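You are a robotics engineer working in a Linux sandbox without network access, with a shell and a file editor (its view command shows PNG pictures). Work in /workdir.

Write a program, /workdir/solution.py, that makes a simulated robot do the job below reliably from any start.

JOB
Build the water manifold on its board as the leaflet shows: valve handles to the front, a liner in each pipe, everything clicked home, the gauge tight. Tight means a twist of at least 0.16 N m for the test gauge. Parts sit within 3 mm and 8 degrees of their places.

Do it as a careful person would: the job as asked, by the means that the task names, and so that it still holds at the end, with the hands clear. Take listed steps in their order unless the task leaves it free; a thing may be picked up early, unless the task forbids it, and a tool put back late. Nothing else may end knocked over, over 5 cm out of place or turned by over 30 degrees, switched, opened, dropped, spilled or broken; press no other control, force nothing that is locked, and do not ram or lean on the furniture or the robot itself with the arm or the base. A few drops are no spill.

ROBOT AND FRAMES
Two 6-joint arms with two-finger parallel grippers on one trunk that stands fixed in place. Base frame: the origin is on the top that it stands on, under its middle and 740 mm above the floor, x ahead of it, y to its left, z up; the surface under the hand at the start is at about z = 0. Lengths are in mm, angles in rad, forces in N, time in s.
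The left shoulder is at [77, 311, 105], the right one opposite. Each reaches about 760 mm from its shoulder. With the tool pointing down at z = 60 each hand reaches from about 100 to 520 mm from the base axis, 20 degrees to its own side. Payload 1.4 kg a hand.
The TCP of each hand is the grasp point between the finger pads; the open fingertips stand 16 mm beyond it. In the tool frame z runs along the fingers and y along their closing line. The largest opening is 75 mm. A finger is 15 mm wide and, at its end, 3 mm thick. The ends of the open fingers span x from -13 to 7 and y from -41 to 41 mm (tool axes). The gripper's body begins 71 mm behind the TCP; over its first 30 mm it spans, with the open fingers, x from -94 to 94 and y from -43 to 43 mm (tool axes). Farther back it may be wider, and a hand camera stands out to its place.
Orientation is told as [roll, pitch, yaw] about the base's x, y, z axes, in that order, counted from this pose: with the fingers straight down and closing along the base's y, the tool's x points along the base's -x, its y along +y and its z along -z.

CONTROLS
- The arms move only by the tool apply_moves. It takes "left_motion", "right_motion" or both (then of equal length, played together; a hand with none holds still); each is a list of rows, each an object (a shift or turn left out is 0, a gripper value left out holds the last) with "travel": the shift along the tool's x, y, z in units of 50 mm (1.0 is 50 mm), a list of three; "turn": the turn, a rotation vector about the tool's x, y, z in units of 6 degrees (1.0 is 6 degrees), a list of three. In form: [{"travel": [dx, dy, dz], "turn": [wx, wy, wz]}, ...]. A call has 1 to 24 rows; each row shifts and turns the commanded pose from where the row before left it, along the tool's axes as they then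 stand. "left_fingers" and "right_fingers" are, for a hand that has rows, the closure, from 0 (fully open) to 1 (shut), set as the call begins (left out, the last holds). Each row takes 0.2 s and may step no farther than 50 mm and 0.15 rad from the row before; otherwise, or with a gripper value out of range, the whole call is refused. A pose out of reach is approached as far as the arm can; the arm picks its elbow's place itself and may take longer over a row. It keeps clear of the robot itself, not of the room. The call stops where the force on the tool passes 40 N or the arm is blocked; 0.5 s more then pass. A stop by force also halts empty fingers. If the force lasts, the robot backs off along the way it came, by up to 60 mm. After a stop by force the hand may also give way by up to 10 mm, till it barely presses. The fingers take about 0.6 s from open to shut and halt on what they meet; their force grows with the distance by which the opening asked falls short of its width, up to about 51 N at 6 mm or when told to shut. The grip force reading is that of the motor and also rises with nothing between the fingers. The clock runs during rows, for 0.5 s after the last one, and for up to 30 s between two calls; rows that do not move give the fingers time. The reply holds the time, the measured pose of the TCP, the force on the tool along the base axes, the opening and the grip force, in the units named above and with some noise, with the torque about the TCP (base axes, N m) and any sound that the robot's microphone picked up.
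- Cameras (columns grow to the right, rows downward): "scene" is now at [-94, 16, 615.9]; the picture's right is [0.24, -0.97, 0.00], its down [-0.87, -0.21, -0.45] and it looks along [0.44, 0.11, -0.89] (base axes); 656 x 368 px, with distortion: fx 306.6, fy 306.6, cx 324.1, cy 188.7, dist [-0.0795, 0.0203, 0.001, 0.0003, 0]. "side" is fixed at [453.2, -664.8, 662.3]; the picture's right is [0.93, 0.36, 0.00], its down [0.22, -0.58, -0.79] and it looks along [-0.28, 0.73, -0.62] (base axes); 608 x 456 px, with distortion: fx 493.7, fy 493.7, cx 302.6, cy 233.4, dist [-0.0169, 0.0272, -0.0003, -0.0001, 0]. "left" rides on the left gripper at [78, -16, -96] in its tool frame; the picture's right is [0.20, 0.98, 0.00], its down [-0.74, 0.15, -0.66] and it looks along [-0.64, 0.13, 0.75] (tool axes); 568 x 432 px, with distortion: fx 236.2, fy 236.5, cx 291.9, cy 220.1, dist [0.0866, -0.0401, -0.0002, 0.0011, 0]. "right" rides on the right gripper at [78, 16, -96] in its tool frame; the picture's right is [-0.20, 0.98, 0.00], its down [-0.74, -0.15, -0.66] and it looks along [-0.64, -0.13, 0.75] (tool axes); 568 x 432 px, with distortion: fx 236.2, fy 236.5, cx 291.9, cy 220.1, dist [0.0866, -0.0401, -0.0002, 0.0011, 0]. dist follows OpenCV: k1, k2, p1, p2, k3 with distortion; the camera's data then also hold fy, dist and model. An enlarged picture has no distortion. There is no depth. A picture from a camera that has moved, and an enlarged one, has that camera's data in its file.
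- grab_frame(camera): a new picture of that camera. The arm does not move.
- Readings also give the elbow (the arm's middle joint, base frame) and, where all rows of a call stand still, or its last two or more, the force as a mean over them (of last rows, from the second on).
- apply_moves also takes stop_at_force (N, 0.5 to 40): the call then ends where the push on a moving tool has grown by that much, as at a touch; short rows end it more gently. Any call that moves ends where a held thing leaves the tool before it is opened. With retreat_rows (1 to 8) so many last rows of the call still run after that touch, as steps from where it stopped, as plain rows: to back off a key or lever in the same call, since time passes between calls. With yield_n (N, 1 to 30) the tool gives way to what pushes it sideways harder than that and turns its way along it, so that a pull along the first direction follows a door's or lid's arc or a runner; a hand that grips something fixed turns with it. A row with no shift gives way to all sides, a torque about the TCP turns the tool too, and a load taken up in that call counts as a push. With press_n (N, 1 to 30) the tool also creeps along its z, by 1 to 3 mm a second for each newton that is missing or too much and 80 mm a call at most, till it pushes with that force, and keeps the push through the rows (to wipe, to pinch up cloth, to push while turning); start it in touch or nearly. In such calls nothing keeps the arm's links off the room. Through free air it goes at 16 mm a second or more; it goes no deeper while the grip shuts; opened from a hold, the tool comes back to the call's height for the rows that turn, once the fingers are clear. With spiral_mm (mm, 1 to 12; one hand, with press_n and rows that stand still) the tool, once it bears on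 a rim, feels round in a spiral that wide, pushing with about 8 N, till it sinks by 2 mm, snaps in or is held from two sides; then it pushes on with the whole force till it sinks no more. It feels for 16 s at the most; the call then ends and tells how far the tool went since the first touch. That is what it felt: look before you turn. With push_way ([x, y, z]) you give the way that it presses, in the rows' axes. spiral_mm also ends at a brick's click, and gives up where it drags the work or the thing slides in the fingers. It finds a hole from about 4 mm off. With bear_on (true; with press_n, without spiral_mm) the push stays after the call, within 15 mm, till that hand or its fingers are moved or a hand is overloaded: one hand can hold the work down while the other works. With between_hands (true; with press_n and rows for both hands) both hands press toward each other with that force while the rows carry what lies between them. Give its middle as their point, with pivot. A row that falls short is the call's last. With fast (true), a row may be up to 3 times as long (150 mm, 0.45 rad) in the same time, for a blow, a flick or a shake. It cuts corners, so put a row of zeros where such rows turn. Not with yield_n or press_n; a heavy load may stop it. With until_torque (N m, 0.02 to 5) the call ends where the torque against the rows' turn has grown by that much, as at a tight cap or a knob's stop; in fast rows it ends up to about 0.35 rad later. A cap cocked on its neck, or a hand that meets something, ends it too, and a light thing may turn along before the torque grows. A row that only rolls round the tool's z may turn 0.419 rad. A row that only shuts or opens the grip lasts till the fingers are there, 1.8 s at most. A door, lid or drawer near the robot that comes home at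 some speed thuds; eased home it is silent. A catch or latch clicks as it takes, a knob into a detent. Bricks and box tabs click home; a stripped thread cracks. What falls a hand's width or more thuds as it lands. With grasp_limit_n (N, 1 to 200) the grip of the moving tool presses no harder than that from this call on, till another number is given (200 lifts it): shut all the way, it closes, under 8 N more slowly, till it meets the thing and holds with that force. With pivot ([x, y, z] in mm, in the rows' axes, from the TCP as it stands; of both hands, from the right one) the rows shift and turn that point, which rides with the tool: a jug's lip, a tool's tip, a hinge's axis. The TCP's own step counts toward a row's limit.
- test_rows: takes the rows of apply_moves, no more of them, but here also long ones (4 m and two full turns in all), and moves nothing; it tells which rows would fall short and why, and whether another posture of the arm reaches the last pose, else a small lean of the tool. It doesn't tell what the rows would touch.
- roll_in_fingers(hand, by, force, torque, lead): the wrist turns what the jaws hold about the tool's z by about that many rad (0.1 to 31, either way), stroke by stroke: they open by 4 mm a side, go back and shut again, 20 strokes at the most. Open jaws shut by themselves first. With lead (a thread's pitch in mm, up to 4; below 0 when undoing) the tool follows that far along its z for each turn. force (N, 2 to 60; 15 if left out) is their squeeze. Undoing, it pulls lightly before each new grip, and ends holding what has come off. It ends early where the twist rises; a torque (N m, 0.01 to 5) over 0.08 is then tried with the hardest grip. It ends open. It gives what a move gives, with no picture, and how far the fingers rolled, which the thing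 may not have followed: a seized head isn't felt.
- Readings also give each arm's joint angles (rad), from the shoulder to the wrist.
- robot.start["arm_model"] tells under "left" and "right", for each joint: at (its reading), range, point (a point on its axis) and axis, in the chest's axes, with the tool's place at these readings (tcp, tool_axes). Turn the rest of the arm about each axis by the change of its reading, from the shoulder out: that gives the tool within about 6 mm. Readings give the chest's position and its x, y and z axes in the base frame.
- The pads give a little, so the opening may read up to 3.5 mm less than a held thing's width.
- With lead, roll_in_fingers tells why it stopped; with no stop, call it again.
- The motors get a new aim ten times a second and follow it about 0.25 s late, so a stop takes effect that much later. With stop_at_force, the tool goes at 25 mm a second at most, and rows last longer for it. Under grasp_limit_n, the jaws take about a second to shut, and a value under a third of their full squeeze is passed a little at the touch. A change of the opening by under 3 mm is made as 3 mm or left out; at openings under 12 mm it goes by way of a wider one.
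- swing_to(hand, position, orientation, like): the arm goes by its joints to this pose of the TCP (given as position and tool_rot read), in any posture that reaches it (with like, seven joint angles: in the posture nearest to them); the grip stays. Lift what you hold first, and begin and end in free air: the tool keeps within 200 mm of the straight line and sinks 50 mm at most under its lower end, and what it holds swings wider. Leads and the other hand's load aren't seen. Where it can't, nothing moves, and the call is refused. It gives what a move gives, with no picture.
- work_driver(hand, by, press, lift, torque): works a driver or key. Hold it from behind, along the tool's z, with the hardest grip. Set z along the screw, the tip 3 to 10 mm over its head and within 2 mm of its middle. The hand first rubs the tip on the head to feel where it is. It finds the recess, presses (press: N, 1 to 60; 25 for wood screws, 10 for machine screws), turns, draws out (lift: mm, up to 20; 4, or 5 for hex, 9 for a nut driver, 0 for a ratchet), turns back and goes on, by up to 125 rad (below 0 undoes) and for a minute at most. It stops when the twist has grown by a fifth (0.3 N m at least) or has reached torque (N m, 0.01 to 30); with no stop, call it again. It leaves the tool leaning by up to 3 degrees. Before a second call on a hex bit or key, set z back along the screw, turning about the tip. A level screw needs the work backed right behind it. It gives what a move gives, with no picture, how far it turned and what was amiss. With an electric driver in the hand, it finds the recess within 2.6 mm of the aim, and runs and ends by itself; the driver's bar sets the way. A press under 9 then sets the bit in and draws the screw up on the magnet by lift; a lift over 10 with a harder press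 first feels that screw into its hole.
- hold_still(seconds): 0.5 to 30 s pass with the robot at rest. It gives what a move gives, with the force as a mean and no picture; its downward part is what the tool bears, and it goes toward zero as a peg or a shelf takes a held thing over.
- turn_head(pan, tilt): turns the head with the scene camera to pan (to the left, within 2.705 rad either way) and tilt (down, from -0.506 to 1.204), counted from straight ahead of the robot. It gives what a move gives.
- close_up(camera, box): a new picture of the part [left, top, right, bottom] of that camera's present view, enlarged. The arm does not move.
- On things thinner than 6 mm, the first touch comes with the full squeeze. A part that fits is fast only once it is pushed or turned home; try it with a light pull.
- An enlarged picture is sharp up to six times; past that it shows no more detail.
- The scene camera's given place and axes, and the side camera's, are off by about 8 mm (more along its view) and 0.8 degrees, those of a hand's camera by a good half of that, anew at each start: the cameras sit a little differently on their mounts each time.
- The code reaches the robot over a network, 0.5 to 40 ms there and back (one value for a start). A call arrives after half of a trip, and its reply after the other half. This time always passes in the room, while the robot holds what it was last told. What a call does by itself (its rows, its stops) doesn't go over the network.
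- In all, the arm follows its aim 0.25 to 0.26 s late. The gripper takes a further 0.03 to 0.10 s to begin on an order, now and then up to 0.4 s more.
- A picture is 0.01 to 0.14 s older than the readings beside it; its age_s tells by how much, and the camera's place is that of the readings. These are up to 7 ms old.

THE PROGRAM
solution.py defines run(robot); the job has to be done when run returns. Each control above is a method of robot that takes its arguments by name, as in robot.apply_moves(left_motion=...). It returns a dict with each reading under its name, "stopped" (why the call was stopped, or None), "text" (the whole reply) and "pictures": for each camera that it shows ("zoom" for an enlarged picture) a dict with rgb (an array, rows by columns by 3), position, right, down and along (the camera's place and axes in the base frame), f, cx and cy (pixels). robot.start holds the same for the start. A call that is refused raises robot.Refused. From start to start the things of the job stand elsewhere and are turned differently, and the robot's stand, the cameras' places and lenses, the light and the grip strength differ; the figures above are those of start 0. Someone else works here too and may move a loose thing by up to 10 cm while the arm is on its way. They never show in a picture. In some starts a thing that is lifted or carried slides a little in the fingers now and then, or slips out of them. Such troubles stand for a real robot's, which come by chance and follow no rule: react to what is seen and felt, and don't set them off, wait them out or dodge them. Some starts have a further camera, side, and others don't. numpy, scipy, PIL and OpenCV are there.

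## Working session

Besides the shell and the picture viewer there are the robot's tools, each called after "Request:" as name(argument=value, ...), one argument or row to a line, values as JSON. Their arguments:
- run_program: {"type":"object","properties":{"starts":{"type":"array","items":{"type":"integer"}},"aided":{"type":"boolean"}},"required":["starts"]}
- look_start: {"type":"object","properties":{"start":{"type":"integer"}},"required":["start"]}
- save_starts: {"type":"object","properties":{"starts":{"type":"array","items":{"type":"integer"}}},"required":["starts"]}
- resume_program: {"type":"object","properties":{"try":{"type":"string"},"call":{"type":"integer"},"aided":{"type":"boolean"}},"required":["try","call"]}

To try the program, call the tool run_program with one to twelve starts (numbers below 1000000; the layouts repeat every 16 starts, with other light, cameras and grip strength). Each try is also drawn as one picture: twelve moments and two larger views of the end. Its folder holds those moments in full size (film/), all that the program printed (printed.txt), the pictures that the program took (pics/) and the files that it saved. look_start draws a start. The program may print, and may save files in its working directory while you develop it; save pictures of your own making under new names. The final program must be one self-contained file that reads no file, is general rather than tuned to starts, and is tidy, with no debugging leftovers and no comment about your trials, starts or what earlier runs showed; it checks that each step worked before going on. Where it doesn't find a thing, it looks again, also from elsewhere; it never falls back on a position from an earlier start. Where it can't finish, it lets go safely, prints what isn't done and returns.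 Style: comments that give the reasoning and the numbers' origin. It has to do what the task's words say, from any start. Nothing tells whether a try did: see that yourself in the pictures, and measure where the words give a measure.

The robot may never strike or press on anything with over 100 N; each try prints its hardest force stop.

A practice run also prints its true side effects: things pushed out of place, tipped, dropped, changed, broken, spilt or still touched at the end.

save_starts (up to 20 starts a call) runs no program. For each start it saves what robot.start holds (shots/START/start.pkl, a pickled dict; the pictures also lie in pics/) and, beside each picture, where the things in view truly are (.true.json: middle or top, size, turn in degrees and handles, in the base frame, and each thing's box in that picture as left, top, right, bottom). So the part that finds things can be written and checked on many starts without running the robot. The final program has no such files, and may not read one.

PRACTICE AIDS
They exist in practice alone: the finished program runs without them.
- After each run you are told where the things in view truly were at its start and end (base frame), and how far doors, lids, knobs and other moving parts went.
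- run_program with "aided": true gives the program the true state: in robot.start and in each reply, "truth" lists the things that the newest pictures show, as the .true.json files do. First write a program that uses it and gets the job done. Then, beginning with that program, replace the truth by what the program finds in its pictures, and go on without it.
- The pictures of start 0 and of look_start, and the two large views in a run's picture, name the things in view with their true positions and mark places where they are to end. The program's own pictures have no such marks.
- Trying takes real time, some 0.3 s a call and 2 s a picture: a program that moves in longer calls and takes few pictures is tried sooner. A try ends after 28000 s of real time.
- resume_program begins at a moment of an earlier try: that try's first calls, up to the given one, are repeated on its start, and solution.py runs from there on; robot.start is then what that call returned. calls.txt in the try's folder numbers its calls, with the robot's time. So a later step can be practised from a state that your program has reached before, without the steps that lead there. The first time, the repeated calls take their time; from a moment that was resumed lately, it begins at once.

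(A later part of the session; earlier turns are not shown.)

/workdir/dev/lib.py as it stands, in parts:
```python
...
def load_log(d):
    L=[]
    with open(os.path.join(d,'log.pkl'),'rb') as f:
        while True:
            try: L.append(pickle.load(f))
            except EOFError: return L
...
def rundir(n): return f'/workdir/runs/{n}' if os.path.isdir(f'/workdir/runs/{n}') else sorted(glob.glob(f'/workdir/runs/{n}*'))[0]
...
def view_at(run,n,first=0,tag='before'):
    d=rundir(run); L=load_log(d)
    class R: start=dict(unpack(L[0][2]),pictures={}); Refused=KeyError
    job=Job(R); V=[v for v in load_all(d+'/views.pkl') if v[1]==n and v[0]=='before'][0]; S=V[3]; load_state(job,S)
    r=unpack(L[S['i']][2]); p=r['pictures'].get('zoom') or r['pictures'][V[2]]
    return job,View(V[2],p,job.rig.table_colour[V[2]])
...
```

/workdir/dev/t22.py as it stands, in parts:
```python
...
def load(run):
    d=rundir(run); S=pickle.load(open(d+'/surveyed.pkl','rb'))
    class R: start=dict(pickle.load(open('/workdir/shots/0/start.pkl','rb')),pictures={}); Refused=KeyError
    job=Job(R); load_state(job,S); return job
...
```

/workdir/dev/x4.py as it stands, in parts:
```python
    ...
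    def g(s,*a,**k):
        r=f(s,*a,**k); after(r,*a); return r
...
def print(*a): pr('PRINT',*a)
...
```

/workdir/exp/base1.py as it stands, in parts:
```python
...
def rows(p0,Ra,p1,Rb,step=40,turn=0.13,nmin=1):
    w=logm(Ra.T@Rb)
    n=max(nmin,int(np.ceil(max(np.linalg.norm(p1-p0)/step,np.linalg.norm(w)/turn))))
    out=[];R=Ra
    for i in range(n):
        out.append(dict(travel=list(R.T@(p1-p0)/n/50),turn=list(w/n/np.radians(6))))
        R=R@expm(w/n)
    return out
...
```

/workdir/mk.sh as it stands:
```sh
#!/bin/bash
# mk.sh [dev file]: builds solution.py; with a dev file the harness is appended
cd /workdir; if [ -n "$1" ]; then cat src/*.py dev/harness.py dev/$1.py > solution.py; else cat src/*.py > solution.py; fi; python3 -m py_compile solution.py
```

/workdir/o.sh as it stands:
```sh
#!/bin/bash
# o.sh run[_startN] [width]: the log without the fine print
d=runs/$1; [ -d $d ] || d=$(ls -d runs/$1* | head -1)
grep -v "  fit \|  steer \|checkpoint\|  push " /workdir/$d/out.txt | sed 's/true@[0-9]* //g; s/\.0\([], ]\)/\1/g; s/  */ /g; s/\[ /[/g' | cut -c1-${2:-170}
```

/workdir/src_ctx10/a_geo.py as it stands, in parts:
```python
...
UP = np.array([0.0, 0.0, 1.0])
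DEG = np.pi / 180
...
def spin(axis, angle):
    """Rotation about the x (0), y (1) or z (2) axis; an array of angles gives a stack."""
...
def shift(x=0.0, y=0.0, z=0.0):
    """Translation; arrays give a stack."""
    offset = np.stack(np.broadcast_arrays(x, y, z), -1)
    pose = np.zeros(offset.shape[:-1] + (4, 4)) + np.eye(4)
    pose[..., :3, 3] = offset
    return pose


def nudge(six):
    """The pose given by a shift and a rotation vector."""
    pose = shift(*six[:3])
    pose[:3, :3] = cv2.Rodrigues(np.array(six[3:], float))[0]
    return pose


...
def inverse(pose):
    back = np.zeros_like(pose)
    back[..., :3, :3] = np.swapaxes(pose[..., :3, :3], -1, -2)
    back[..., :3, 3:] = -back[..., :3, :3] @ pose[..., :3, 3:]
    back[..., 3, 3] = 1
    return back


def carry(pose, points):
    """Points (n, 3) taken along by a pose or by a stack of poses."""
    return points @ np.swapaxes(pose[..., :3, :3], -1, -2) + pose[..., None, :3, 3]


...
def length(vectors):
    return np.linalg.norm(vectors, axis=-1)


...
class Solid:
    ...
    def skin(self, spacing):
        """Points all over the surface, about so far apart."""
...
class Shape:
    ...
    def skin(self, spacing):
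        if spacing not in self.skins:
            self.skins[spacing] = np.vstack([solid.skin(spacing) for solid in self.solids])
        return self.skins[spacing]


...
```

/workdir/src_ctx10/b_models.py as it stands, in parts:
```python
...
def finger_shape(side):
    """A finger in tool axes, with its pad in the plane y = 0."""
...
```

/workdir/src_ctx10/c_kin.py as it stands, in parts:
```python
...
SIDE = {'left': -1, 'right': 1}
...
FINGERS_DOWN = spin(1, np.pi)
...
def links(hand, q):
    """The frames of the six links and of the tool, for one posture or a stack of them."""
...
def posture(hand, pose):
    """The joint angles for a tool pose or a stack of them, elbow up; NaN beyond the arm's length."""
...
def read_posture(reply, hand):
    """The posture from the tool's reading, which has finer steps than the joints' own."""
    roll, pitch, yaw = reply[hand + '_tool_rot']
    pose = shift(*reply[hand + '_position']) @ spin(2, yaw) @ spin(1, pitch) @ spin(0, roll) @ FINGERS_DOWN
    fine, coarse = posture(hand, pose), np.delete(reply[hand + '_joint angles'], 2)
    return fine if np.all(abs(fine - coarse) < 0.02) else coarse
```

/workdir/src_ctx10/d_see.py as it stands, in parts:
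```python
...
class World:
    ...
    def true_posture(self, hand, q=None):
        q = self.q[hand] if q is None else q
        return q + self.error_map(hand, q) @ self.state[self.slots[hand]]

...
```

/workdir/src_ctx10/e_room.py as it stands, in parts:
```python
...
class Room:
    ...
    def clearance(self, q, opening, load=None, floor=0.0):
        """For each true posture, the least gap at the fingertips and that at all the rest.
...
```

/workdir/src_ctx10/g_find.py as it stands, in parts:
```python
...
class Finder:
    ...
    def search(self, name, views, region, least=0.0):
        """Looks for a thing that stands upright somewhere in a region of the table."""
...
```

View /workdir/tmp_a.png

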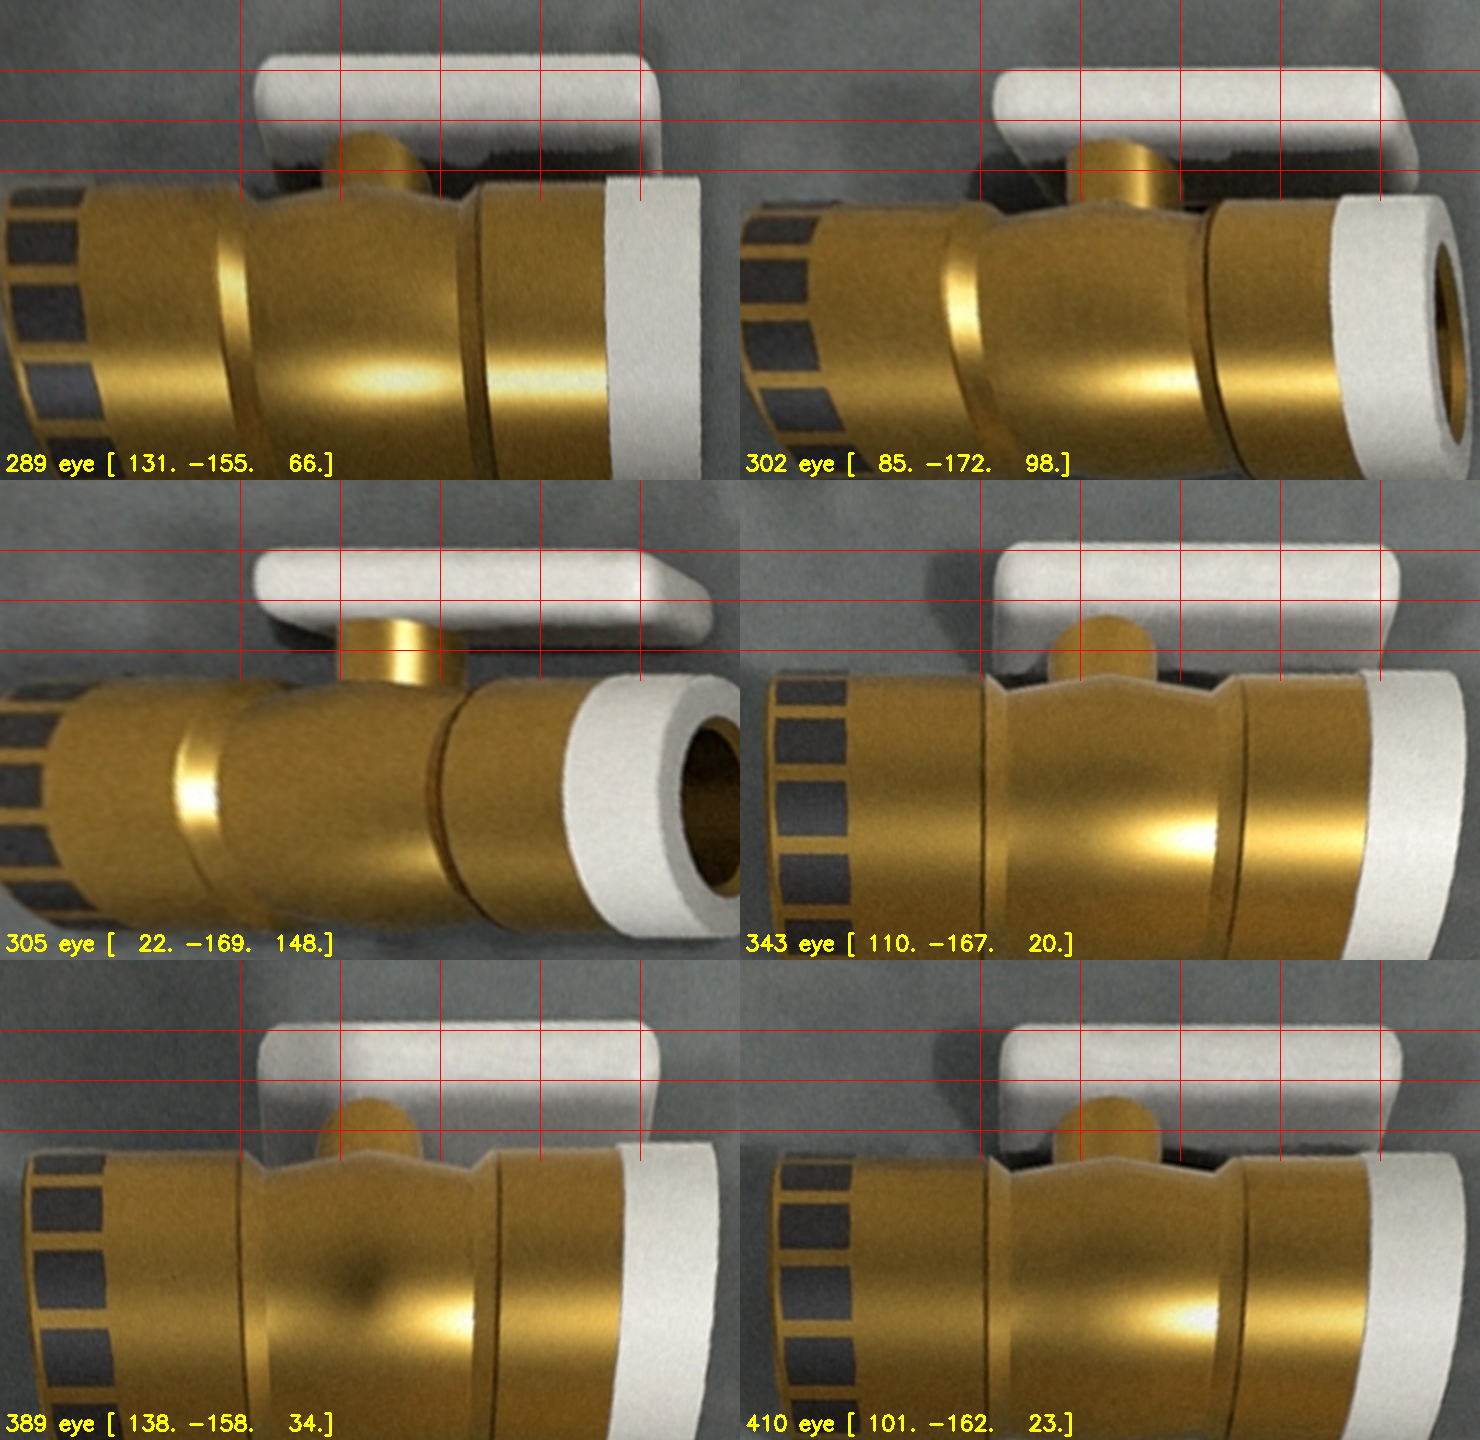

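```bash
cd /workdir && ./o.sh 039_start25 210 | grep -n "out of reach\|PRINT\|plan .* cap" | cut -d: -f2- | head -40; cat > dev/t44.py <<'E'
from lib import *
L=load_log(rundir('039_start25')); last=-9
for i,(nm,k,r) in enumerate(L):
    if 'out of reach' in r['text']:
        if i-last>3:
            for j in (i-1,i):
                rr=L[j][2]
                if 'right_position' in rr: print(j,rr['right_position'],rr['right_tool_rot'],np.delete(rr['right_joint angles'],2),rr['right_gripper_width'],'| left',rr['left_position'])
        last=i
E
cd dev; python3 t44.py; grep -n "def guarded_shape" -A14 ../src/b_models.py
```

```text
652 892 plan red cap right 1.77 pitch 15 red pipe 
654 898 plan red cap right 1.78 pitch 15 red pipe 
689 935 plan blue cap right 1.47 pitch 15 blue pipe 
691 940 plan blue cap right 1.18 pitch 15 blue pipe 
693 942 >> apply_moves right hand out of reach, approached as far as the arm can: row 4 (row 4: the arm would meet the robot's body; short by 5 mm and 0 rad)
694 943 >> apply_moves right hand out of reach, approached as far as the arm can: row 1 (row 1: the arm would meet the robot's body; short by 5 mm and 0 rad)
695 944 >> apply_moves right hand out of reach, approached as far as the arm can: row 2 (row 2: the arm would meet the robot's body; short by 5 mm and 0 rad)
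696 945 >> apply_moves right hand out of reach, approached as far as the arm can: row 2 (row 2: the arm would meet the robot's body; short by 6 mm and 0 rad)
697 946 >> apply_moves right hand out of reach, approached as far as the arm can: row 4 (row 4: the arm would meet the robot's body; short by 4 mm and 0 rad)
698 948 PRINT Trying again: the fingers did not close on the blue cap.
702 952 plan blue cap right 1.82 pitch 15 blue pipe 
706 955 plan blue cap right 2.05 pitch 15 blue pipe 
735 987 plan white cap right 1.15 pitch 15 white pipe 
737 992 plan white cap right 1.16 pitch 15 white pipe 
739 995 >> apply_moves right hand out of reach, approached as far as the arm can: row 4 (row 4: the arm would meet the robot's body; short by 5 mm and 0 rad)
740 996 >> apply_moves right hand out of reach, approached as far as the arm can: row 1 (row 1: the arm would meet the robot's body; short by 8 mm and 0 rad)
741 997 >> apply_moves right hand out of reach, approached as far as the arm can: row 2 (row 2: the arm would meet the robot's body; short by 6 mm and 0 rad)
743 999 >> apply_moves right hand out of reach, approached as far as the arm can: row 2 (row 2: the arm would meet the robot's body; short by 6 mm and 0.017 rad)
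744 999 >> apply_moves right hand out of reach, approached as far as the arm can: row 1 (row 1: the arm would meet the robot's body; short by 6 mm and 0.017 rad)
744 999 PRINT Trying again: the fingers did not close on the white cap.
747 1003 plan white cap right 1.81 pitch 15 white pipe 
751 1006 plan white cap right 1.88 pitch 15 white pipe 
787 1046 plan orange cap right 5.68 pitch 30 orange pipe 
789 1050 plan orange cap right 7.74 pitch 35 orange pipe 
791 1055 >> apply_moves right hand out of reach, approached as far as the arm can: row 1 (row 1: the arm would meet the robot's body; short by 15 mm and 0.035 rad)
792 1056 >> apply_moves right hand out of reach, approached as far as the arm can: row 1 (row 1: joint 4 at its end (1 is at the shoulder); short by 31 mm and 0.052 rad)
793 1056 >> apply_moves right hand out of reach, approached as far as the arm can: row 1 (row 1: joint 4 at its end (1 is at the shoulder); short by 15 mm and 0.052 rad)
794 1057 >> apply_moves right hand out of reach, approached as far as the arm can: row 1 (row 1: joint 4 at its end (1 is at the shoulder); short by 44 mm and 0.035 rad)
795 1058 >> apply_moves right hand out of reach, approached as far as the arm can: row 1 (row 1: joint 4 at its end (1 is at the shoulder); short by 33 mm and 0.052 rad)
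796 1059 >> apply_moves right hand out of reach, approached as far as the arm can: row 1 (row 1: joint 4 at its end (1 is at the shoulder); short by 39 mm and 0.07 rad)
796 1059 PRINT Trying again: the fingers did not close on the orange cap.
798 1060 >> apply_moves right hand out of reach, approached as far as the arm can: row 1 (row 1: joint 4 at its end (1 is at the shoulder); short by 21 mm and 0.07 rad)
798 1060 plan orange cap right 11.11 pitch 35 orange pipe 
802 1064 plan orange cap right 10.92 pitch 35 orange pipe 
804 1069 >> apply_moves right hand out of reach, approached as far as the arm can: row 1 (row 1: the arm would meet the robot's body; short by 19 mm and 0.035 rad)
806 1073 >> apply_moves right hand out of reach, approached as far as the arm can: row 3 (row 3: the arm would meet the robot's body; short by 4 mm and 0.017 rad)
807 1074 >> apply_moves right hand out of reach, approached as far as the arm can: row 2 (row 2: the arm would meet the robot's body; short by 8 mm and 0.035 rad)
808 1075 >> apply_moves right hand out of reach, approached as far as the arm can: row 3 (row 3: the arm would meet the robot's body; short by 4 mm and 0.017 rad)
809 1076 >> apply_moves right hand out of reach, approached as far as the arm can: row 2 (row 2: the arm would meet the robot's body; short by 3 mm and 0.017 rad)
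809 1076 PRINT Trying again: the fingers did not close on the orange cap.
692 [240.0, -362.4, 101.1] [0.02, -0.303, -0.27] [-0.353 -0.435  2.25   1.025  1.527 -0.079] 39.7 | left [-313.0, 775.3, 340.4]
693 [243.3, -360.4, 53.8] [0.021, -0.307, -0.269] [-0.34  -0.407  2.423  0.82   1.529 -0.066] 39.7 | left [-312.9, 775.3, 340.4]
738 [167.4, -452.0, 100.0] [0.021, -0.297, -1.052] [-0.97  -0.449  2.262  1.031  1.574  0.079] 39.7 | left [-313.0, 775.3, 340.5]
739 [168.9, -453.2, 45.0] [0.021, -0.303, -1.052] [-0.969 -0.419  2.466  0.791  1.576  0.08 ] 39.7 | left [-313.0, 775.3, 340.4]
790 [139.0, -260.3, 104.4] [0.126, 0.54, -0.708] [-0.339 -0.23   2.334  1.506  1.265  0.332] 39.7 | left [-313.0, 775.3, 340.5]
791 [139.0, -260.3, 104.4] [0.126, 0.54, -0.708] [-0.339 -0.23   2.334  1.506  1.265  0.332] 39.7 | left [-313.0, 775.3, 340.5]
803 [141.8, -257.3, 96.1] [0.143, 0.557, -0.724] [-0.346 -0.208  2.361  1.463  1.239  0.339] 39.7 | left [-313.0, 775.3, 340.5]
804 [141.4, -256.0, 94.4] [0.134, 0.559, -0.721] [-0.332 -0.202  2.367  1.456  1.241  0.347] 39.7 | left [-313.0, 775.4, 340.5]
219:def guarded_shape(side):
220-    """The palm and the camera as the robot keeps them off its own arm, mapped with test_rows."""
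221-    shape = Shape(5)
222-    shape.box((-94, 8), (-44, 44), (-96, -58))
223-    shape.tube(14, (-113, -93), at=(76, 18 * side))
224-    return shape
225-
226-
227-def link_shape(xs, half_width, zs):
228-    shape = Shape(5)
229-    shape.box(xs, (-half_width, half_width), zs)
230-    return shape
231-
232-
233-def post_shape(radius, top):
```

```bash
cd /workdir && cat > dev/t45.py <<'E'
from lib import *
R='039_start25'; L=load_log(rundir(R))
for n,v in ((693,691),(739,737),(791,789),(804,802),(807,802)):
    job,view=view_at(R,v); w=job.world; h='right'
    q=read_posture(L[n][2],h)
    for tag,qq in (('read',q),('true',w.true_posture(h,q))):
        poses=links(h,qq); g=w.guarded[h].skin(14); o=[]
        for link, top, radius in ((0, 105, 35), (1, 48, 46), (1, 264, 38)):
            own=carry(inverse(poses[link])@poses[6],g); own[:,2]-=np.clip(own[:,2],0,top); i=length(own).argmin(); o.append((round(length(own)[i]-radius,1),g[i].round().tolist()))
        print(n,tag,qq.round(2),o)
E
cd dev; python3 t45.py; grep "  steer " ../runs/039_start25/out.txt | awk '$1>=692&&$1<=694' | cut -c1-170
```

```text
693 read [-0.34 -0.41  2.42  0.82  1.53 -0.07] [(np.float64(44.6), [90.0, 22.0, -113.0]), (np.float64(15.3), [90.0, 22.0, -93.0]), (np.float64(23.3), [90.0, 22.0, -93.0])]
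693 true [-0.34 -0.35  2.4   0.83  1.56 -0.08] [(np.float64(48.8), [90.0, 22.0, -93.0]), (np.float64(18.4), [90.0, 22.0, -93.0]), (np.float64(26.4), [90.0, 22.0, -93.0])]
739 read [-0.97 -0.42  2.46  0.79  1.57  0.08] [(np.float64(43.6), [86.0, 8.0, -113.0]), (np.float64(14.4), [86.0, 8.0, -113.0]), (np.float64(22.4), [86.0, 8.0, -113.0])]
739 true [-0.93 -0.37  2.45  0.81  1.61  0.11] [(np.float64(47.5), [86.0, 8.0, -113.0]), (np.float64(17.9), [86.0, 8.0, -100.0]), (np.float64(25.9), [86.0, 8.0, -100.0])]
791 read [-0.34 -0.23  2.33  1.51  1.26  0.33] [(np.float64(43.6), [8.0, -44.0, -58.0]), (np.float64(6.1), [8.0, -44.0, -58.0]), (np.float64(14.1), [8.0, -44.0, -58.0])]
791 true [-0.34 -0.18  2.31  1.52  1.29  0.32] [(np.float64(49.3), [8.0, -44.0, -58.0]), (np.float64(10.3), [8.0, -44.0, -58.0]), (np.float64(18.3), [8.0, -44.0, -58.0])]
804 read [-0.33 -0.2   2.37  1.46  1.24  0.35] [(np.float64(38.7), [8.0, -44.0, -58.0]), (np.float64(4.5), [8.0, -44.0, -58.0]), (np.float64(12.5), [8.0, -44.0, -58.0])]
804 true [-0.34 -0.16  2.34  1.47  1.27  0.34] [(np.float64(44.9), [8.0, -44.0, -58.0]), (np.float64(9.5), [8.0, -44.0, -58.0]), (np.float64(17.5), [8.0, -44.0, -58.0])]
807 read [-0.27 -0.13  2.51  1.19  1.25  0.44] [(np.float64(29.8), [8.0, -44.0, -58.0]), (np.float64(1.7), [8.0, -44.0, -58.0]), (np.float64(9.7), [8.0, -44.0, -58.0])]
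807 true [-0.28 -0.08  2.48  1.2   1.27  0.42] [(np.float64(35.6), [8.0, -44.0, -58.0]), (np.float64(6.5), [8.0, -44.0, -58.0]), (np.float64(14.5), [8.0, -44.0, -58.0])]
```

```bash
cd /workdir && cat dev/t33.py; cat dev/x10.py | head -40; sed -n '/^def palm_shape/,/^def guarded_shape/p' src/b_models.py
```

```text
exec(open('/workdir/dev/t32.py').read().rsplit('if __name__',1)[0])
from scipy.optimize import differential_evolution as de
D=[d for d in DATA if d[4]]; ok=np.array([d[5] for d in D]); bad=np.array([d[6] for d in D]); mid=(ok+bad)/2
P=links(h,mid); fing=np.vstack([finger_shape(k).skin(12)+[0,k*19.5,0] for k in (-1,1)])
A=carry(inverse(P[6])@P[0],np.outer(np.linspace(0,105,12),UP)); zu=np.linspace(0,264,28); U0=carry(inverse(P[6])@P[1],np.outer(zu,UP))
fA=length(A[:,:,None]-fing).min(2); fU=length(U0[:,:,None]-fing).min(2)
def box(p,lo,hi): return length(np.maximum(0,np.maximum(lo-p,p-hi)))
def gaps(v):
    Rb,R0,R1,zk,x0,x1,w,z0,z1,rc,cx,cy,cz,rf=v; Ru=np.where(zu<zk,R0,R1)
    lo,hi=np.array([x0,-w,z0]),np.array([x1,w,z1]); c=np.array([cx,cy,cz])
    return np.array([(fA-Rb).min(1)-rf,(fU-Ru).min(1)-rf,(box(A,lo,hi)-Rb).min(1),(box(U0,lo,hi)-Ru).min(1),(length(A-c)-Rb).min(1)-rc,(length(U0-c)-Ru).min(1)-rc])
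def cost(v):
    g=gaps(v).min(0); return np.mean(np.where(g>0,1.5,1)*abs(g))
B=[(25,65),(30,65),(20,55),(0,120),(-100,-40),(-20,20),(25,70),(-160,-90),(-85,-50),(10,45),(55,100),(0,30),(-125,-80),(-12,12)]
r=de(cost,B,popsize=6,maxiter=220,seed=0,polish=False,tol=1e-4); g=gaps(r.x); print(r.x.round(),r.fun,pc(g.min(0)))
for k in range(6): print(k,(g.argmin(0)==k).sum(),pc(g.min(0)[g.argmin(0)==k]) if (g.argmin(0)==k).any() else '')
print([(D[i][:3],round(g.min(0)[i])) for i in np.argsort(-abs(g.min(0)))[:14]])
def run(robot):
    job,S=start_job(robot); rig,w=job.rig,job.world; out=[]
    h='right'; rig.park('left'); q0=np.array([0.0,0.0,1.6,1.3,np.pi/2,0]); RS=np.arange(124,50,-4)
    rig.glide(h,[np.r_[rig.aim[h][0],RAISED],q0]); rig.set_fingers(h,39)
    for z in (20,55,97):
        for p in range(-50,21,10):
            for hd in range(-120,121,15):
                T=arm_base(h)@shift(RS,0,z)@spin(2,hd*DEG)@spin(1,np.pi-p*DEG); q=posture(h,T); Ta=shift(40,0,10)@T[0]; qa=posture(h,Ta)
                if joint_room(q[8])<0.0 or joint_room(qa)<0.0: continue
                Ts=list(tool_pose(h,np.linspace(q0,qa,6)))+list(T); rows=[]
                for a,b in zip(Ts,Ts[1:]):
                    s=as_six(inverse(a)@b); rows.append({'travel':(s[:3]/50).tolist(),'turn':(s[3:]/(6*DEG)).tolist()})
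                try: t=robot.test_rows(**{h+'_motion':rows})['text']
                except robot.Refused as e: t='REFUSED '+str(e)
                out.append((z,p,hd,T,t))
    pickle.dump(out,open('rows.pkl','wb'))
def palm_shape():
    """The fingers' rail, the motor behind it and the wrist's housing, in tool axes."""
    shape = Shape(5)
    shape.box((-94, 8), (-58, 58), (-96, -66))
    shape.tube(32, (-195, -96), at=(-44, 0))
    return shape


def camera_shape(side):
    """The hand camera on its stalk, with room for the play in its mount."""
    shape = Shape(5)
    centre = shift(84, 17 * side, -104) @ spin(2, 0.2 * side) @ spin(1, -0.71)
    shape.solid(carry(centre, np.array([(x, y, z) for x in (-17, 17) for y in (-17, 17) for z in (-17, 17)], float)))
    shape.solid([(x, y0 + y, z0 + z) for x, y0, z0 in ((-20, 0, -125), (80, 17 * side, -104))
                 for y in (-6, 6) for z in (-6, 6)])
    return shape


def guarded_shape(side):
```

```bash
cd /workdir && cat dev/t32.py; sed -e 's/RS=np.arange(124,50,-4)/RS=np.arange(262,110,-8)/' -e 's/for p in range(-50,21,10)/for p in range(-10,61,10)/' -e 's/for hd in range(-120,121,15)/for hd in range(-100,101,20)/' -e 's/for z in (20,55,97)/for z in (15,50,100)/' dev/x10.py > dev/x11.py; ./mk.sh x11
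```

```text
exec(open('/workdir/dev/t25.py').read().rsplit('if __name__',1)[0])
O=pickle.load(open('/workdir/runs/038_start15/rows.pkl','rb')); RS=np.arange(124,50,-4); h='right'; room=Room(W,h,['x',*SIDE]); DATA=[]; tab={}
for z,p,hd,T,t in O:
    m=re.search(r'\(row (\d+): ([^;]*)',t); k=int(m.group(1)) if m else 25; body=bool(m) and 'body' in m.group(2)
    if k<=6: tab[z,p,hd]='  x'; continue
    DATA.append((z,p,hd,RS[k-7],body,posture(h,T[k-7]),posture(h,T[min(k-6,18)]))); tab[z,p,hd]='%3d%s'%(RS[k-7],'' if body else 'j')
if __name__=='__main__':
  for z,p,hd,r,body,qo,qb in DATA:
    R2=np.arange(160,40,-2); T=arm_base(h)@shift(R2,0,z)@spin(2,hd*DEG)@spin(1,np.pi-p*DEG); g=np.minimum(*room.clearance(np.nan_to_num(posture(h,T)),39,None,-99))
    tab[z,p,hd]+='%+d'%(R2[np.argmax(g<=4)]+2-r) if (g<=4).any() else ''
  for z in (20,55,97):
    hs=range(-105,106,15); print('z%-3d'%z,''.join('%-8d'%a for a in hs))
    for p in range(-50,21,10): print('%4d'%p,''.join('%-8s'%tab.get((z,p,a),'') for a in hs).rstrip())
```

Request:
run_program(
  starts=[15],
  aided=true,
)

```text
start 15: the program ran to its end; ended at 25 s after 242 calls; force stops 0; side effects: none; picture: runs/040_start15/film.png
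truly, at the start (base frame, mm): brass manifold bar middle [368.0, -61.0, 26.0], turned -82.0 degrees; pipe liner middle [285.0, -327.0, 18.0], turned -90.0 degrees; pipe liner middle [285.0, -369.0, 18.0], turned -90.0 degrees; pipe liner middle [285.0, -411.0, 18.0], turned -90.0 degrees; pipe liner middle [285.0, -453.0, 18.0], turned -90.0 degrees; saddle clamp middle [441.0, 279.0, 9.0], turned -90.0 degrees; saddle clamp middle [376.0, 217.0, 9.0], turned -106.0 degrees; test gauge middle [390.0, 365.0, 31.0], turned -90.0 degrees; red ball valve middle [271.0, 307.0, 33.0], turned -69.0 degrees; blue ball valve middle [131.0, 240.0, 33.0], turned -65.0 degrees; white ball valve middle [323.0, 160.0, 33.0], turned -82.0 degrees; orange ball valve middle [143.0, 296.0, 33.0], turned -67.0 degrees; red pipe length middle [360.0, -369.0, 48.0], turned -90.0 degrees; blue pipe length middle [360.0, -453.0, 48.0], turned -90.0 degrees; white pipe length middle [360.0, -327.0, 48.0], turned -90.0 degrees; orange pipe length middle [360.0, -411.0, 48.0], turned -90.0 degrees
truly, at the end (base frame, mm): brass manifold bar middle [368.0, -61.0, 26.0], turned -82.0 degrees; pipe liner middle [285.0, -327.0, 18.0], turned -90.0 degrees; pipe liner middle [285.0, -369.0, 18.0], turned -90.0 degrees; pipe liner middle [285.0, -411.0, 18.0], turned -90.0 degrees; pipe liner middle [285.0, -453.0, 18.0], turned -90.0 degrees; saddle clamp middle [441.0, 279.0, 9.0], turned -90.0 degrees; saddle clamp middle [376.0, 217.0, 9.0], turned -106.0 degrees; test gauge middle [390.0, 365.0, 31.0], turned -90.0 degrees; red ball valve middle [271.0, 307.0, 33.0], turned -69.0 degrees; blue ball valve middle [131.0, 240.0, 33.0], turned -65.0 degrees; white ball valve middle [323.0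, 160.0, 33.0], turned -82.0 degrees; orange ball valve middle [143.0, 296.0, 33.0], turned -67.0 degrees; red pipe length middle [360.0, -369.0, 48.0], turned -90.0 degrees; blue pipe length middle [360.0, -453.0, 48.0], turned -90.0 degrees; white pipe length middle [360.0, -327.0, 48.0], turned -90.0 degrees; orange pipe length middle [360.0, -411.0, 48.0], turned -90.0 degrees
```

```bash
cd /workdir && cat > dev/t46.py <<'E'
exec(open('/workdir/dev/t32.py').read().rsplit('if __name__',1)[0])
O=pickle.load(open('/workdir/runs/040_start15/rows.pkl','rb')); RS2=np.arange(262,110,-8); tab={}; DATA2=[]; FREE=[]
for z,p,hd,T,t in O:
    m=re.search(r'\(row (\d+): ([^;]*)',t); k=int(m.group(1)) if m else 25; body=bool(m) and 'body' in m.group(2)
    if k<=6: tab[z,p,hd]='  x'; continue
    FREE+=list(posture(h,T[:k-6]))
    DATA2.append((z,p,hd,RS2[k-7],body,posture(h,T[k-7]),posture(h,T[min(k-6,18)]))); tab[z,p,hd]='%3d%s'%(RS2[k-7],'' if body else 'j')
if __name__=='__main__':
  for z,p,hd,r,body,qo,qb in DATA2:
    g=np.minimum(*room.clearance(qb[None],39,None,-99))[0]
    if body: tab[z,p,hd]+='%+d'%g
  for z in (15,50,100):
    hs=range(-100,101,20); print('z%-3d'%z,''.join('%-8d'%a for a in hs))
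    for p in range(-10,61,10): print('%4d'%p,''.join('%-8s'%tab.get((z,p,a),'') for a in hs).rstrip())
E
cd dev; OMP_NUM_THREADS=1 python3 t46.py
```

```text
z15  -100    -80     -60     -40     -20     0       20      40      60      80      100     
 -10 118j    118j    118j    118j    118j    150+0   150+0   134+0   118j    118j    118j
   0 118j    118j    118j    118j    126-2   166+0   166+0   134-6   118j    118j    118j
  10 118j    118j    118j    118j    142+0   190+0   182+0   150+0   118j    118j    118j
  20 118j    118j    118j    118j    150-1   198-1   198-1   134-2   118j    118j    118j
  30 150j    118j    126-6   134-7   174-1   206-1   198-1   158-1   126-6   118j    150j
  40         126j    126-5   142-3   182+0   190+0   190+0   174+0   126-5   126j
  50         190j    126j    134-5   182-1   190-1   190-1   174-1   126j    190j
  60                 166j    142-28                          150-28  166j
z50  -100    -80     -60     -40     -20     0       20      40      60      80      100     
 -10 118j    118j    118j    118j    118j    126-5   134-5   126+0   118j    118j    118j
   0 118j    118j    118j    118j    118j    150+0   158+2   126-3   118j    118j    118j
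  10 118j    118j    118j    118j    118j    174+4   174+2   126-4   118j    118j    118j
  20 118j    118j    126+0   118j    150+2   198+9   190+1   142-1   126+0   118j    118j
  30 150j    118j    126-5   126-8   158+1   214+9   206+4   134-4   126-5   118j    150j
  40         126j    126-5   126-20  166+3   214+7   206+1   134-13  126-6   126j
  50         190j    126j    142-13  182+18  198+7   198+6   182+22  126j    190j
  60                 166j    150-6   182+6   190+6   190+6   174+6   166j
z100 -100    -80     -60     -40     -20     0       20      40      60      80      100     
 -10 118j    118j    118j    118j    118j    118j    118j    118j    118j    118j    118j
   0 118j    118j    118j    118j    118j    118j    118j    118j    118j    118j    118j
  10 118j    118j    118j    118j    118j    126-4   126-5   118j    118j    118j    118j
  20 118j    118j    118j    118j    118j    166+6   158+0   118j    118j    118j    118j
  30 150j    118j    118j    118j    118j    190+7   182+1   118j    118j    118j    150j
  40         142j    118j    118j    150+0   214+8   206+5   118j    118j    142j
  50         190j    134j    118j    174+3   222+6   222+10  150-3   134j    190j
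  60                 166j    142j    182+6   222+12  214+5   142j    166j
```

```bash
cd /workdir && cat > dev/t47.py <<'E'
exec(open('/workdir/dev/t46.py').read().rsplit('if __name__',1)[0])
from scipy.optimize import differential_evolution as de
D=[d for d in DATA+DATA2 if d[4]]; ok=np.array([d[5] for d in D]); bad=np.array([d[6] for d in D]); mid=(ok+bad)/2
N=[d for d in DATA+DATA2 if not d[4]]; fr=np.array([d[5] for d in N]); n=len(mid)
P=links(h,np.vstack([mid,fr])); fing=np.vstack([finger_shape(k).skin(12)+[0,k*19.5,0] for k in (-1,1)])
A=carry(inverse(P[6])@P[0],np.outer(np.linspace(0,105,12),UP)); zu=np.linspace(0,264,28); U0=carry(inverse(P[6])@P[1],np.outer(zu,UP))
fA=length(A[:,:,None]-fing).min(2); fU=length(U0[:,:,None]-fing).min(2)
def box(p,lo,hi): return length(np.maximum(0,np.maximum(lo-p,p-hi)))
def gaps(v):
    Rb,R0,R1,zk,x0,x1,w,z0,z1,rc,cx,cy,cz,rf=v; Ru=np.where(zu<zk,R0,R1)
    lo,hi=np.array([x0,-w,z0]),np.array([x1,w,z1]); c=np.array([cx,cy,cz])
    return np.array([(fA-Rb).min(1)-rf,(fU-Ru).min(1)-rf,(box(A,lo,hi)-Rb).min(1),(box(U0,lo,hi)-Ru).min(1),(length(A-c)-Rb).min(1)-rc,(length(U0-c)-Ru).min(1)-rc])
def cost(v):
    g=gaps(v).min(0); return (np.sum(np.where(g[:n]>0,2,1)*abs(g[:n]))+np.sum(np.maximum(0,-g[n:])))/n
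B=[(25,65),(30,65),(20,55),(0,120),(-100,-40),(-20,20),(25,70),(-160,-90),(-85,-50),(10,45),(55,110),(0,30),(-135,-80),(-12,12)]
for seed in (0,1):
  r=de(cost,B,popsize=6,maxiter=200,seed=seed,polish=False,tol=1e-4); G=gaps(r.x); g=G[:,:n]; print(r.x.round(),r.fun,pc(g.min(0)),'free',pc(G[:,n:].min(0)))
  for k in range(6): print(k,(g.argmin(0)==k).sum(),pc(g.min(0)[g.argmin(0)==k]) if (g.argmin(0)==k).any() else '')
  print([(D[i][:4],round(g.min(0)[i])) for i in np.argsort(-g.min(0))[:10]])
E
cd dev; OMP_NUM_THREADS=1 timeout 550 python3 t47.py | sed 's/np.int64//g'
```

```text
[  36.   47.   37.   47.  -55.    7.   44. -142.  -56.   17.   83.   18. -114.   -0.] 3.2611282096014924 [-27. -10.  -5.  -1.   2.   5.  15.] free [-9. -1.  3. 14. 38. 78. 80.]
0 6 [-8. -8. -7. -2.  5.  8. 10.]
1 88 [-3. -3. -2. -1.  1.  3.  7.]
2 0 
3 164 [-27. -16.  -6.  -1.   2.   8.  15.]
4 2 [-4. -4. -3. -2. -1. -0. -0.]
5 132 [-10.  -7.  -4.  -1.   2.   5.  11.]
[((50, 50, 40, (182)), 15), ((15, 30, -20, (174)), 11), ((20, -50, -90, (88)), 10), ((20, -50, -75, (72)), 10), ((15, 40, -20, (182)), 9), ((15, 30, 40, (158)), 9), ((15, 40, 40, (174)), 9), ((20, -50, -105, (108)), 8), ((55, -50, -45, (72)), 7), ((97, 10, 30, (116)), 7)]
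[  36.   48.   37.   46.  -54.    6.   43. -142.  -56.   17.   82.   18. -114.   -1.] 3.259075442340876 [-27. -10.  -5.  -1.   2.   5.  15.] free [-8. -1.  3. 14. 38. 78. 80.]
0 5 [-8. -7. -6. -0.  6.  8. 10.]
1 88 [-3. -3. -2. -1.  1.  3.  7.]
2 0 
3 163 [-27. -17.  -6.  -1.   2.   9.  15.]
4 2 [-4. -3. -3. -2. -0. -0. -0.]
5 134 [-10.  -7.  -5.  -1.   2.   5.  11.]
[((50, 50, 40, (182)), 15), ((15, 30, -20, (174)), 11), ((20, -50, -90, (88)), 10), ((20, -50, -75, (72)), 10), ((15, 40, -20, (182)), 9), ((15, 30, 40, (158)), 9), ((15, 40, 40, (174)), 9), ((20, -50, -105, (108)), 9), ((55, -50, -45, (72)), 7), ((97, 10, 30, (116)), 7)]
```

```bash
cd /workdir && cat > dev/t48.py <<'E'
from lib import *
for R,rng in (('039_start25',range(790,799)),('039_start29',range(352,354))):
  L=load_log(rundir(R)); h='right'
  def T(r):
    a,b,c=r[h+'_tool_rot']; return shift(*r[h+'_position'])@spin(2,c)@spin(1,b)@spin(0,a)@FINGERS_DOWN
  prev=None
  for n in rng:
    nm,k,r=L[n]
    if h+'_position' not in r: continue
    if prev is not None and h+'_motion' in k:
        C=prev.copy(); o=[]
        for row in k[h+'_motion']:
            C=C@nudge(np.r_[50*np.array(row['travel']),6*DEG*np.array(row['turn'])]); o.append((C[:3,3]-prev[:3,3]).round().tolist())
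        print(n,'rows',o,'moved',(T(r)[:3,3]-prev[:3,3]).round(),[l[-95:] for l in r['text'].split('\n') if 'out of' in l])
    prev=T(r)
print(L[352][2]['text'][:900])
E
cd dev; OMP_NUM_THREADS=1 python3 t48.py
```

```text
791 rows [[-3.0, 1.0, -14.0], [-5.0, 4.0, -31.0], [-6.0, 6.0, -47.0], [-7.0, 8.0, -58.0], [-7.0, 8.0, -63.0]] moved [0. 0. 0.] ["the arm can: row 1 (row 1: the arm would meet the robot's body; short by 15.0 mm and 0.035 rad)"]
792 rows [[1.0, -7.0, 36.0], [-0.0, -5.0, 28.0], [-1.0, -3.0, 19.0], [-2.0, -1.0, 10.0], [-4.0, 0.0, 2.0], [-5.0, 2.0, -7.0], [-6.0, 4.0, -15.0], [-7.0, 5.0, -23.0], [-8.0, 6.0, -29.0], [-8.0, 7.0, -32.0]] moved [-1.  0.  5.] ['m can: row 1 (row 1: joint 4 at its end (1 is at the shoulder); short by 31.0 mm and 0.052 rad)']
793 rows [[1.0, -5.0, 14.0], [-3.0, -3.0, 6.0], [-7.0, -1.0, -2.0], [-11.0, 1.0, -9.0], [-15.0, 4.0, -17.0], [-19.0, 5.0, -24.0], [-23.0, 7.0, -31.0], [-27.0, 9.0, -38.0], [-29.0, 10.0, -43.0], [-30.0, 11.0, -45.0]] moved [ 0. -0.  0.] ['m can: row 1 (row 1: joint 4 at its end (1 is at the shoulder); short by 15.0 mm and 0.052 rad)']
794 rows [[21.0, -8.0, 38.0], [16.0, -6.0, 31.0], [11.0, -4.0, 24.0], [6.0, -2.0, 17.0], [1.0, 0.0, 10.0], [-4.0, 2.0, 3.0], [-8.0, 4.0, -3.0], [-13.0, 6.0, -10.0], [-16.0, 7.0, -14.0], [-17.0, 7.0, -16.0]] moved [ 1. -0.  1.] ['m can: row 1 (row 1: joint 4 at its end (1 is at the shoulder); short by 44.0 mm and 0.035 rad)']
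795 rows [[-10.0, -5.0, 31.0], [-16.0, -3.0, 25.0], [-23.0, -1.0, 20.0], [-29.0, 0.0, 14.0], [-36.0, 2.0, 9.0], [-42.0, 3.0, 5.0], [-48.0, 4.0, 0.0], [-53.0, 5.0, -4.0], [-57.0, 6.0, -6.0], [-59.0, 6.0, -7.0]] moved [0. 0. 0.] ['m can: row 1 (row 1: joint 4 at its end (1 is at the shoulder); short by 33.0 mm and 0.052 rad)']
796 rows [[31.0, -7.0, 27.0], [24.0, -5.0, 21.0], [17.0, -4.0, 16.0], [11.0, -2.0, 11.0], [4.0, -1.0, 6.0], [-2.0, -0.0, 2.0], [-5.0, 0.0, -2.0], [-1.0, 1.0, -7.0], [1.0, 1.0, -10.0], [2.0, 1.0, -11.0]] moved [ 3. -0.  1.] ['rm can: row 1 (row 1: joint 4 at its end (1 is at the shoulder); short by 39.0 mm and 0.07 rad)']
797 rows [[0.0, 0.0, 0.0]] moved [ 0. -0.  0.] []
798 rows [[-11.0, 3.0, 17.0], [-21.0, 6.0, 35.0], [-14.0, 10.0, 36.0], [-10.0, 12.0, 37.0]] moved [0. 0. 0.] ['rm can: row 1 (row 1: joint 4 at its end (1 is at the shoulder); short by 21.0 mm and 0.07 rad)']
353 rows [[10.0, -34.0, 3.0], [16.0, -69.0, 5.0], [21.0, -105.0, 5.0], [22.0, -142.0, 4.0], [21.0, -179.0, 0.0], [17.0, -217.0, -5.0], [10.0, -254.0, -13.0], [1.0, -291.0, -22.0], [-11.0, -327.0, -34.0], [-24.0, -362.0, -48.0], [-40.0, -396.0, -64.0], [-58.0, -429.0, -82.0], [-78.0, -459.0, -102.0], [-99.0, -488.0, -125.0], [-121.0, -514.0, -149.0], [-144.0, -538.0, -175.0], [-169.0, -560.0, -204.0], [-193.0, -579.0, -233.0], [-218.0, -595.0, -265.0], [-228.0, -600.0, -278.0], [-228.0, -600.0, -278.0]] moved [-2.  0.  1.] ['ched as far as the arm can: row 1 (row 1: the arm is stretched; short by 37.0 mm and 0.087 rad)']
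t: 648.2
left_position: [-320.1, 770.6, 341.1]
left_tool_rot: [0.005, -1.291, 2.241]
left_force: [1.1, -2.6, -1.9]
left_wrist_torque: [-0.04, 0.0, 0.0]
left_gripper_width: 40.0
left_gripper_force: 0.1
left_joint angles: [-2.251, 0.593, 0.0, 0.696, 0.56, 1.567, -0.002]
left_elbow: [-45.0, 430.1, 323.9]
right_position: [156.5, -304.4, 826.7]
right_tool_rot: [-2.716, -0.162, 2.306]
right_force: [-0.1, -0.1, -4.6]
right_wrist_torque: [0.05, 0.0, -0.07]
right_gripper_width: 52.0
right_gripper_force: 0.0
right_joint angles: [-0.229, -0.206, 0.0, 0.475, 0.11, 1.312, -0.623]
right_elbow: [27.0, -291.8, 362.8]
right hand out of reach, approached as far as the arm can: row 14 (row 14: the arm is stretched; short by 29.0 mm and 0.07 rad)
right joints allow a turn about the tool's z of: [0.0, 0.0]
chest position: [0.1, -0.3, 104.9]
chest axes: [[1.0, 0.0, 0.0], [0.0, 1.0, 0.0], [0.0, 0.0, 1.0]]
head
```

```bash
cd /workdir && cat > dev/t49.py <<'E'
from lib import *
L=load_log(rundir('039_start29')); h='right'
nm,k,r=L[352]
def T(r):
    a,b,c=r[h+'_tool_rot']; return shift(*r[h+'_position'])@spin(2,c)@spin(1,b)@spin(0,a)@FINGERS_DOWN
for n in range(344,353):
    nm,k,r=L[n]; print(n,nm,len(k.get(h+'_motion',[])),np.delete(r.get(h+'_joint angles',np.zeros(7)),2))
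C=T(L[351][2])
for i,row in enumerate(L[352][1][h+'_motion']):
    C=C@nudge(np.r_[50*np.array(row['travel']),6*DEG*np.array(row['turn'])]); 
    if i>9: print(i+1,C[:3,3].round(),posture(h,C).round(2))
mins=[]
for R in ('039_start25','039_start28','039_start31','034_start1','034_start14','034_start9','034_start2'):
    L=load_log(rundir(R)); mins.append(min(r[s+'_joint angles'][3] for _,_,r in L for s in SIDE if s+'_position' in r))
print(mins)
E
cd dev; OMP_NUM_THREADS=1 python3 t49.py
```

```text
344 apply_moves 0 [-2.248  0.602  0.705  0.546  1.567  0.   ]
345 apply_moves 0 [-2.25   0.602  0.705  0.546  1.567  0.   ]
346 apply_moves 24 [-0.709  0.241  0.757  0.4    1.307 -0.415]
347 apply_moves 24 [ 0.771  0.574  1.073  0.436  1.098 -0.695]
348 apply_moves 5 [ 0.911  0.73   1.122  0.489  1.108 -0.663]
349 grab_frame 0 [0. 0. 0. 0. 0. 0.]
350 close_up 0 [0. 0. 0. 0. 0. 0.]
351 apply_moves 24 [ 0.098 -0.187  0.63  -0.026  1.148 -0.494]
352 apply_moves 24 [-0.229 -0.206  0.475  0.11   1.312 -0.623]
11 [ 109. -269.  835.] [ 2.75 -0.13  0.62  5.62  1.95  2.79]
12 [ 135. -284.  832.] [ 2.64 -0.16  0.61  5.62  1.95  2.85]
13 [ 158. -302.  828.] [-0.01 -0.18  0.42  0.17  1.38 -0.82]
14 [ 180. -322.  823.] [-0.47 -0.19  0.54  0.02  1.25 -0.42]
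15 [ 199. -345.  817.] [-0.56 -0.17  0.55  0.02  1.26 -0.37]
16 [ 216. -369.  810.] [-0.63 -0.14  0.56  0.04  1.27 -0.35]
17 [ 230. -396.  802.] [-0.69 -0.12  0.57  0.05  1.27 -0.33]
18 [ 240. -423.  793.] [-0.75 -0.09  0.57  0.07  1.29 -0.32]
19 [ 248. -453.  784.] [-0.82 -0.06  0.58  0.09  1.3  -0.31]
20 [ 253. -483.  773.] [-0.88 -0.04  0.59  0.1   1.31 -0.29]
21 [ 255. -513.  761.] [-0.94 -0.01  0.59  0.12  1.32 -0.28]
22 [ 253. -544.  749.] [-0.99  0.02  0.6   0.14  1.33 -0.27]
23 [ 248. -575.  735.] [-1.05  0.04  0.6   0.16  1.34 -0.25]
24 [ 239. -605.  721.] [-1.11  0.07  0.61  0.18  1.35 -0.24]
[0.696, 0.698, 0.684, 0.326, 0.679, 0.686, 0.541]
```

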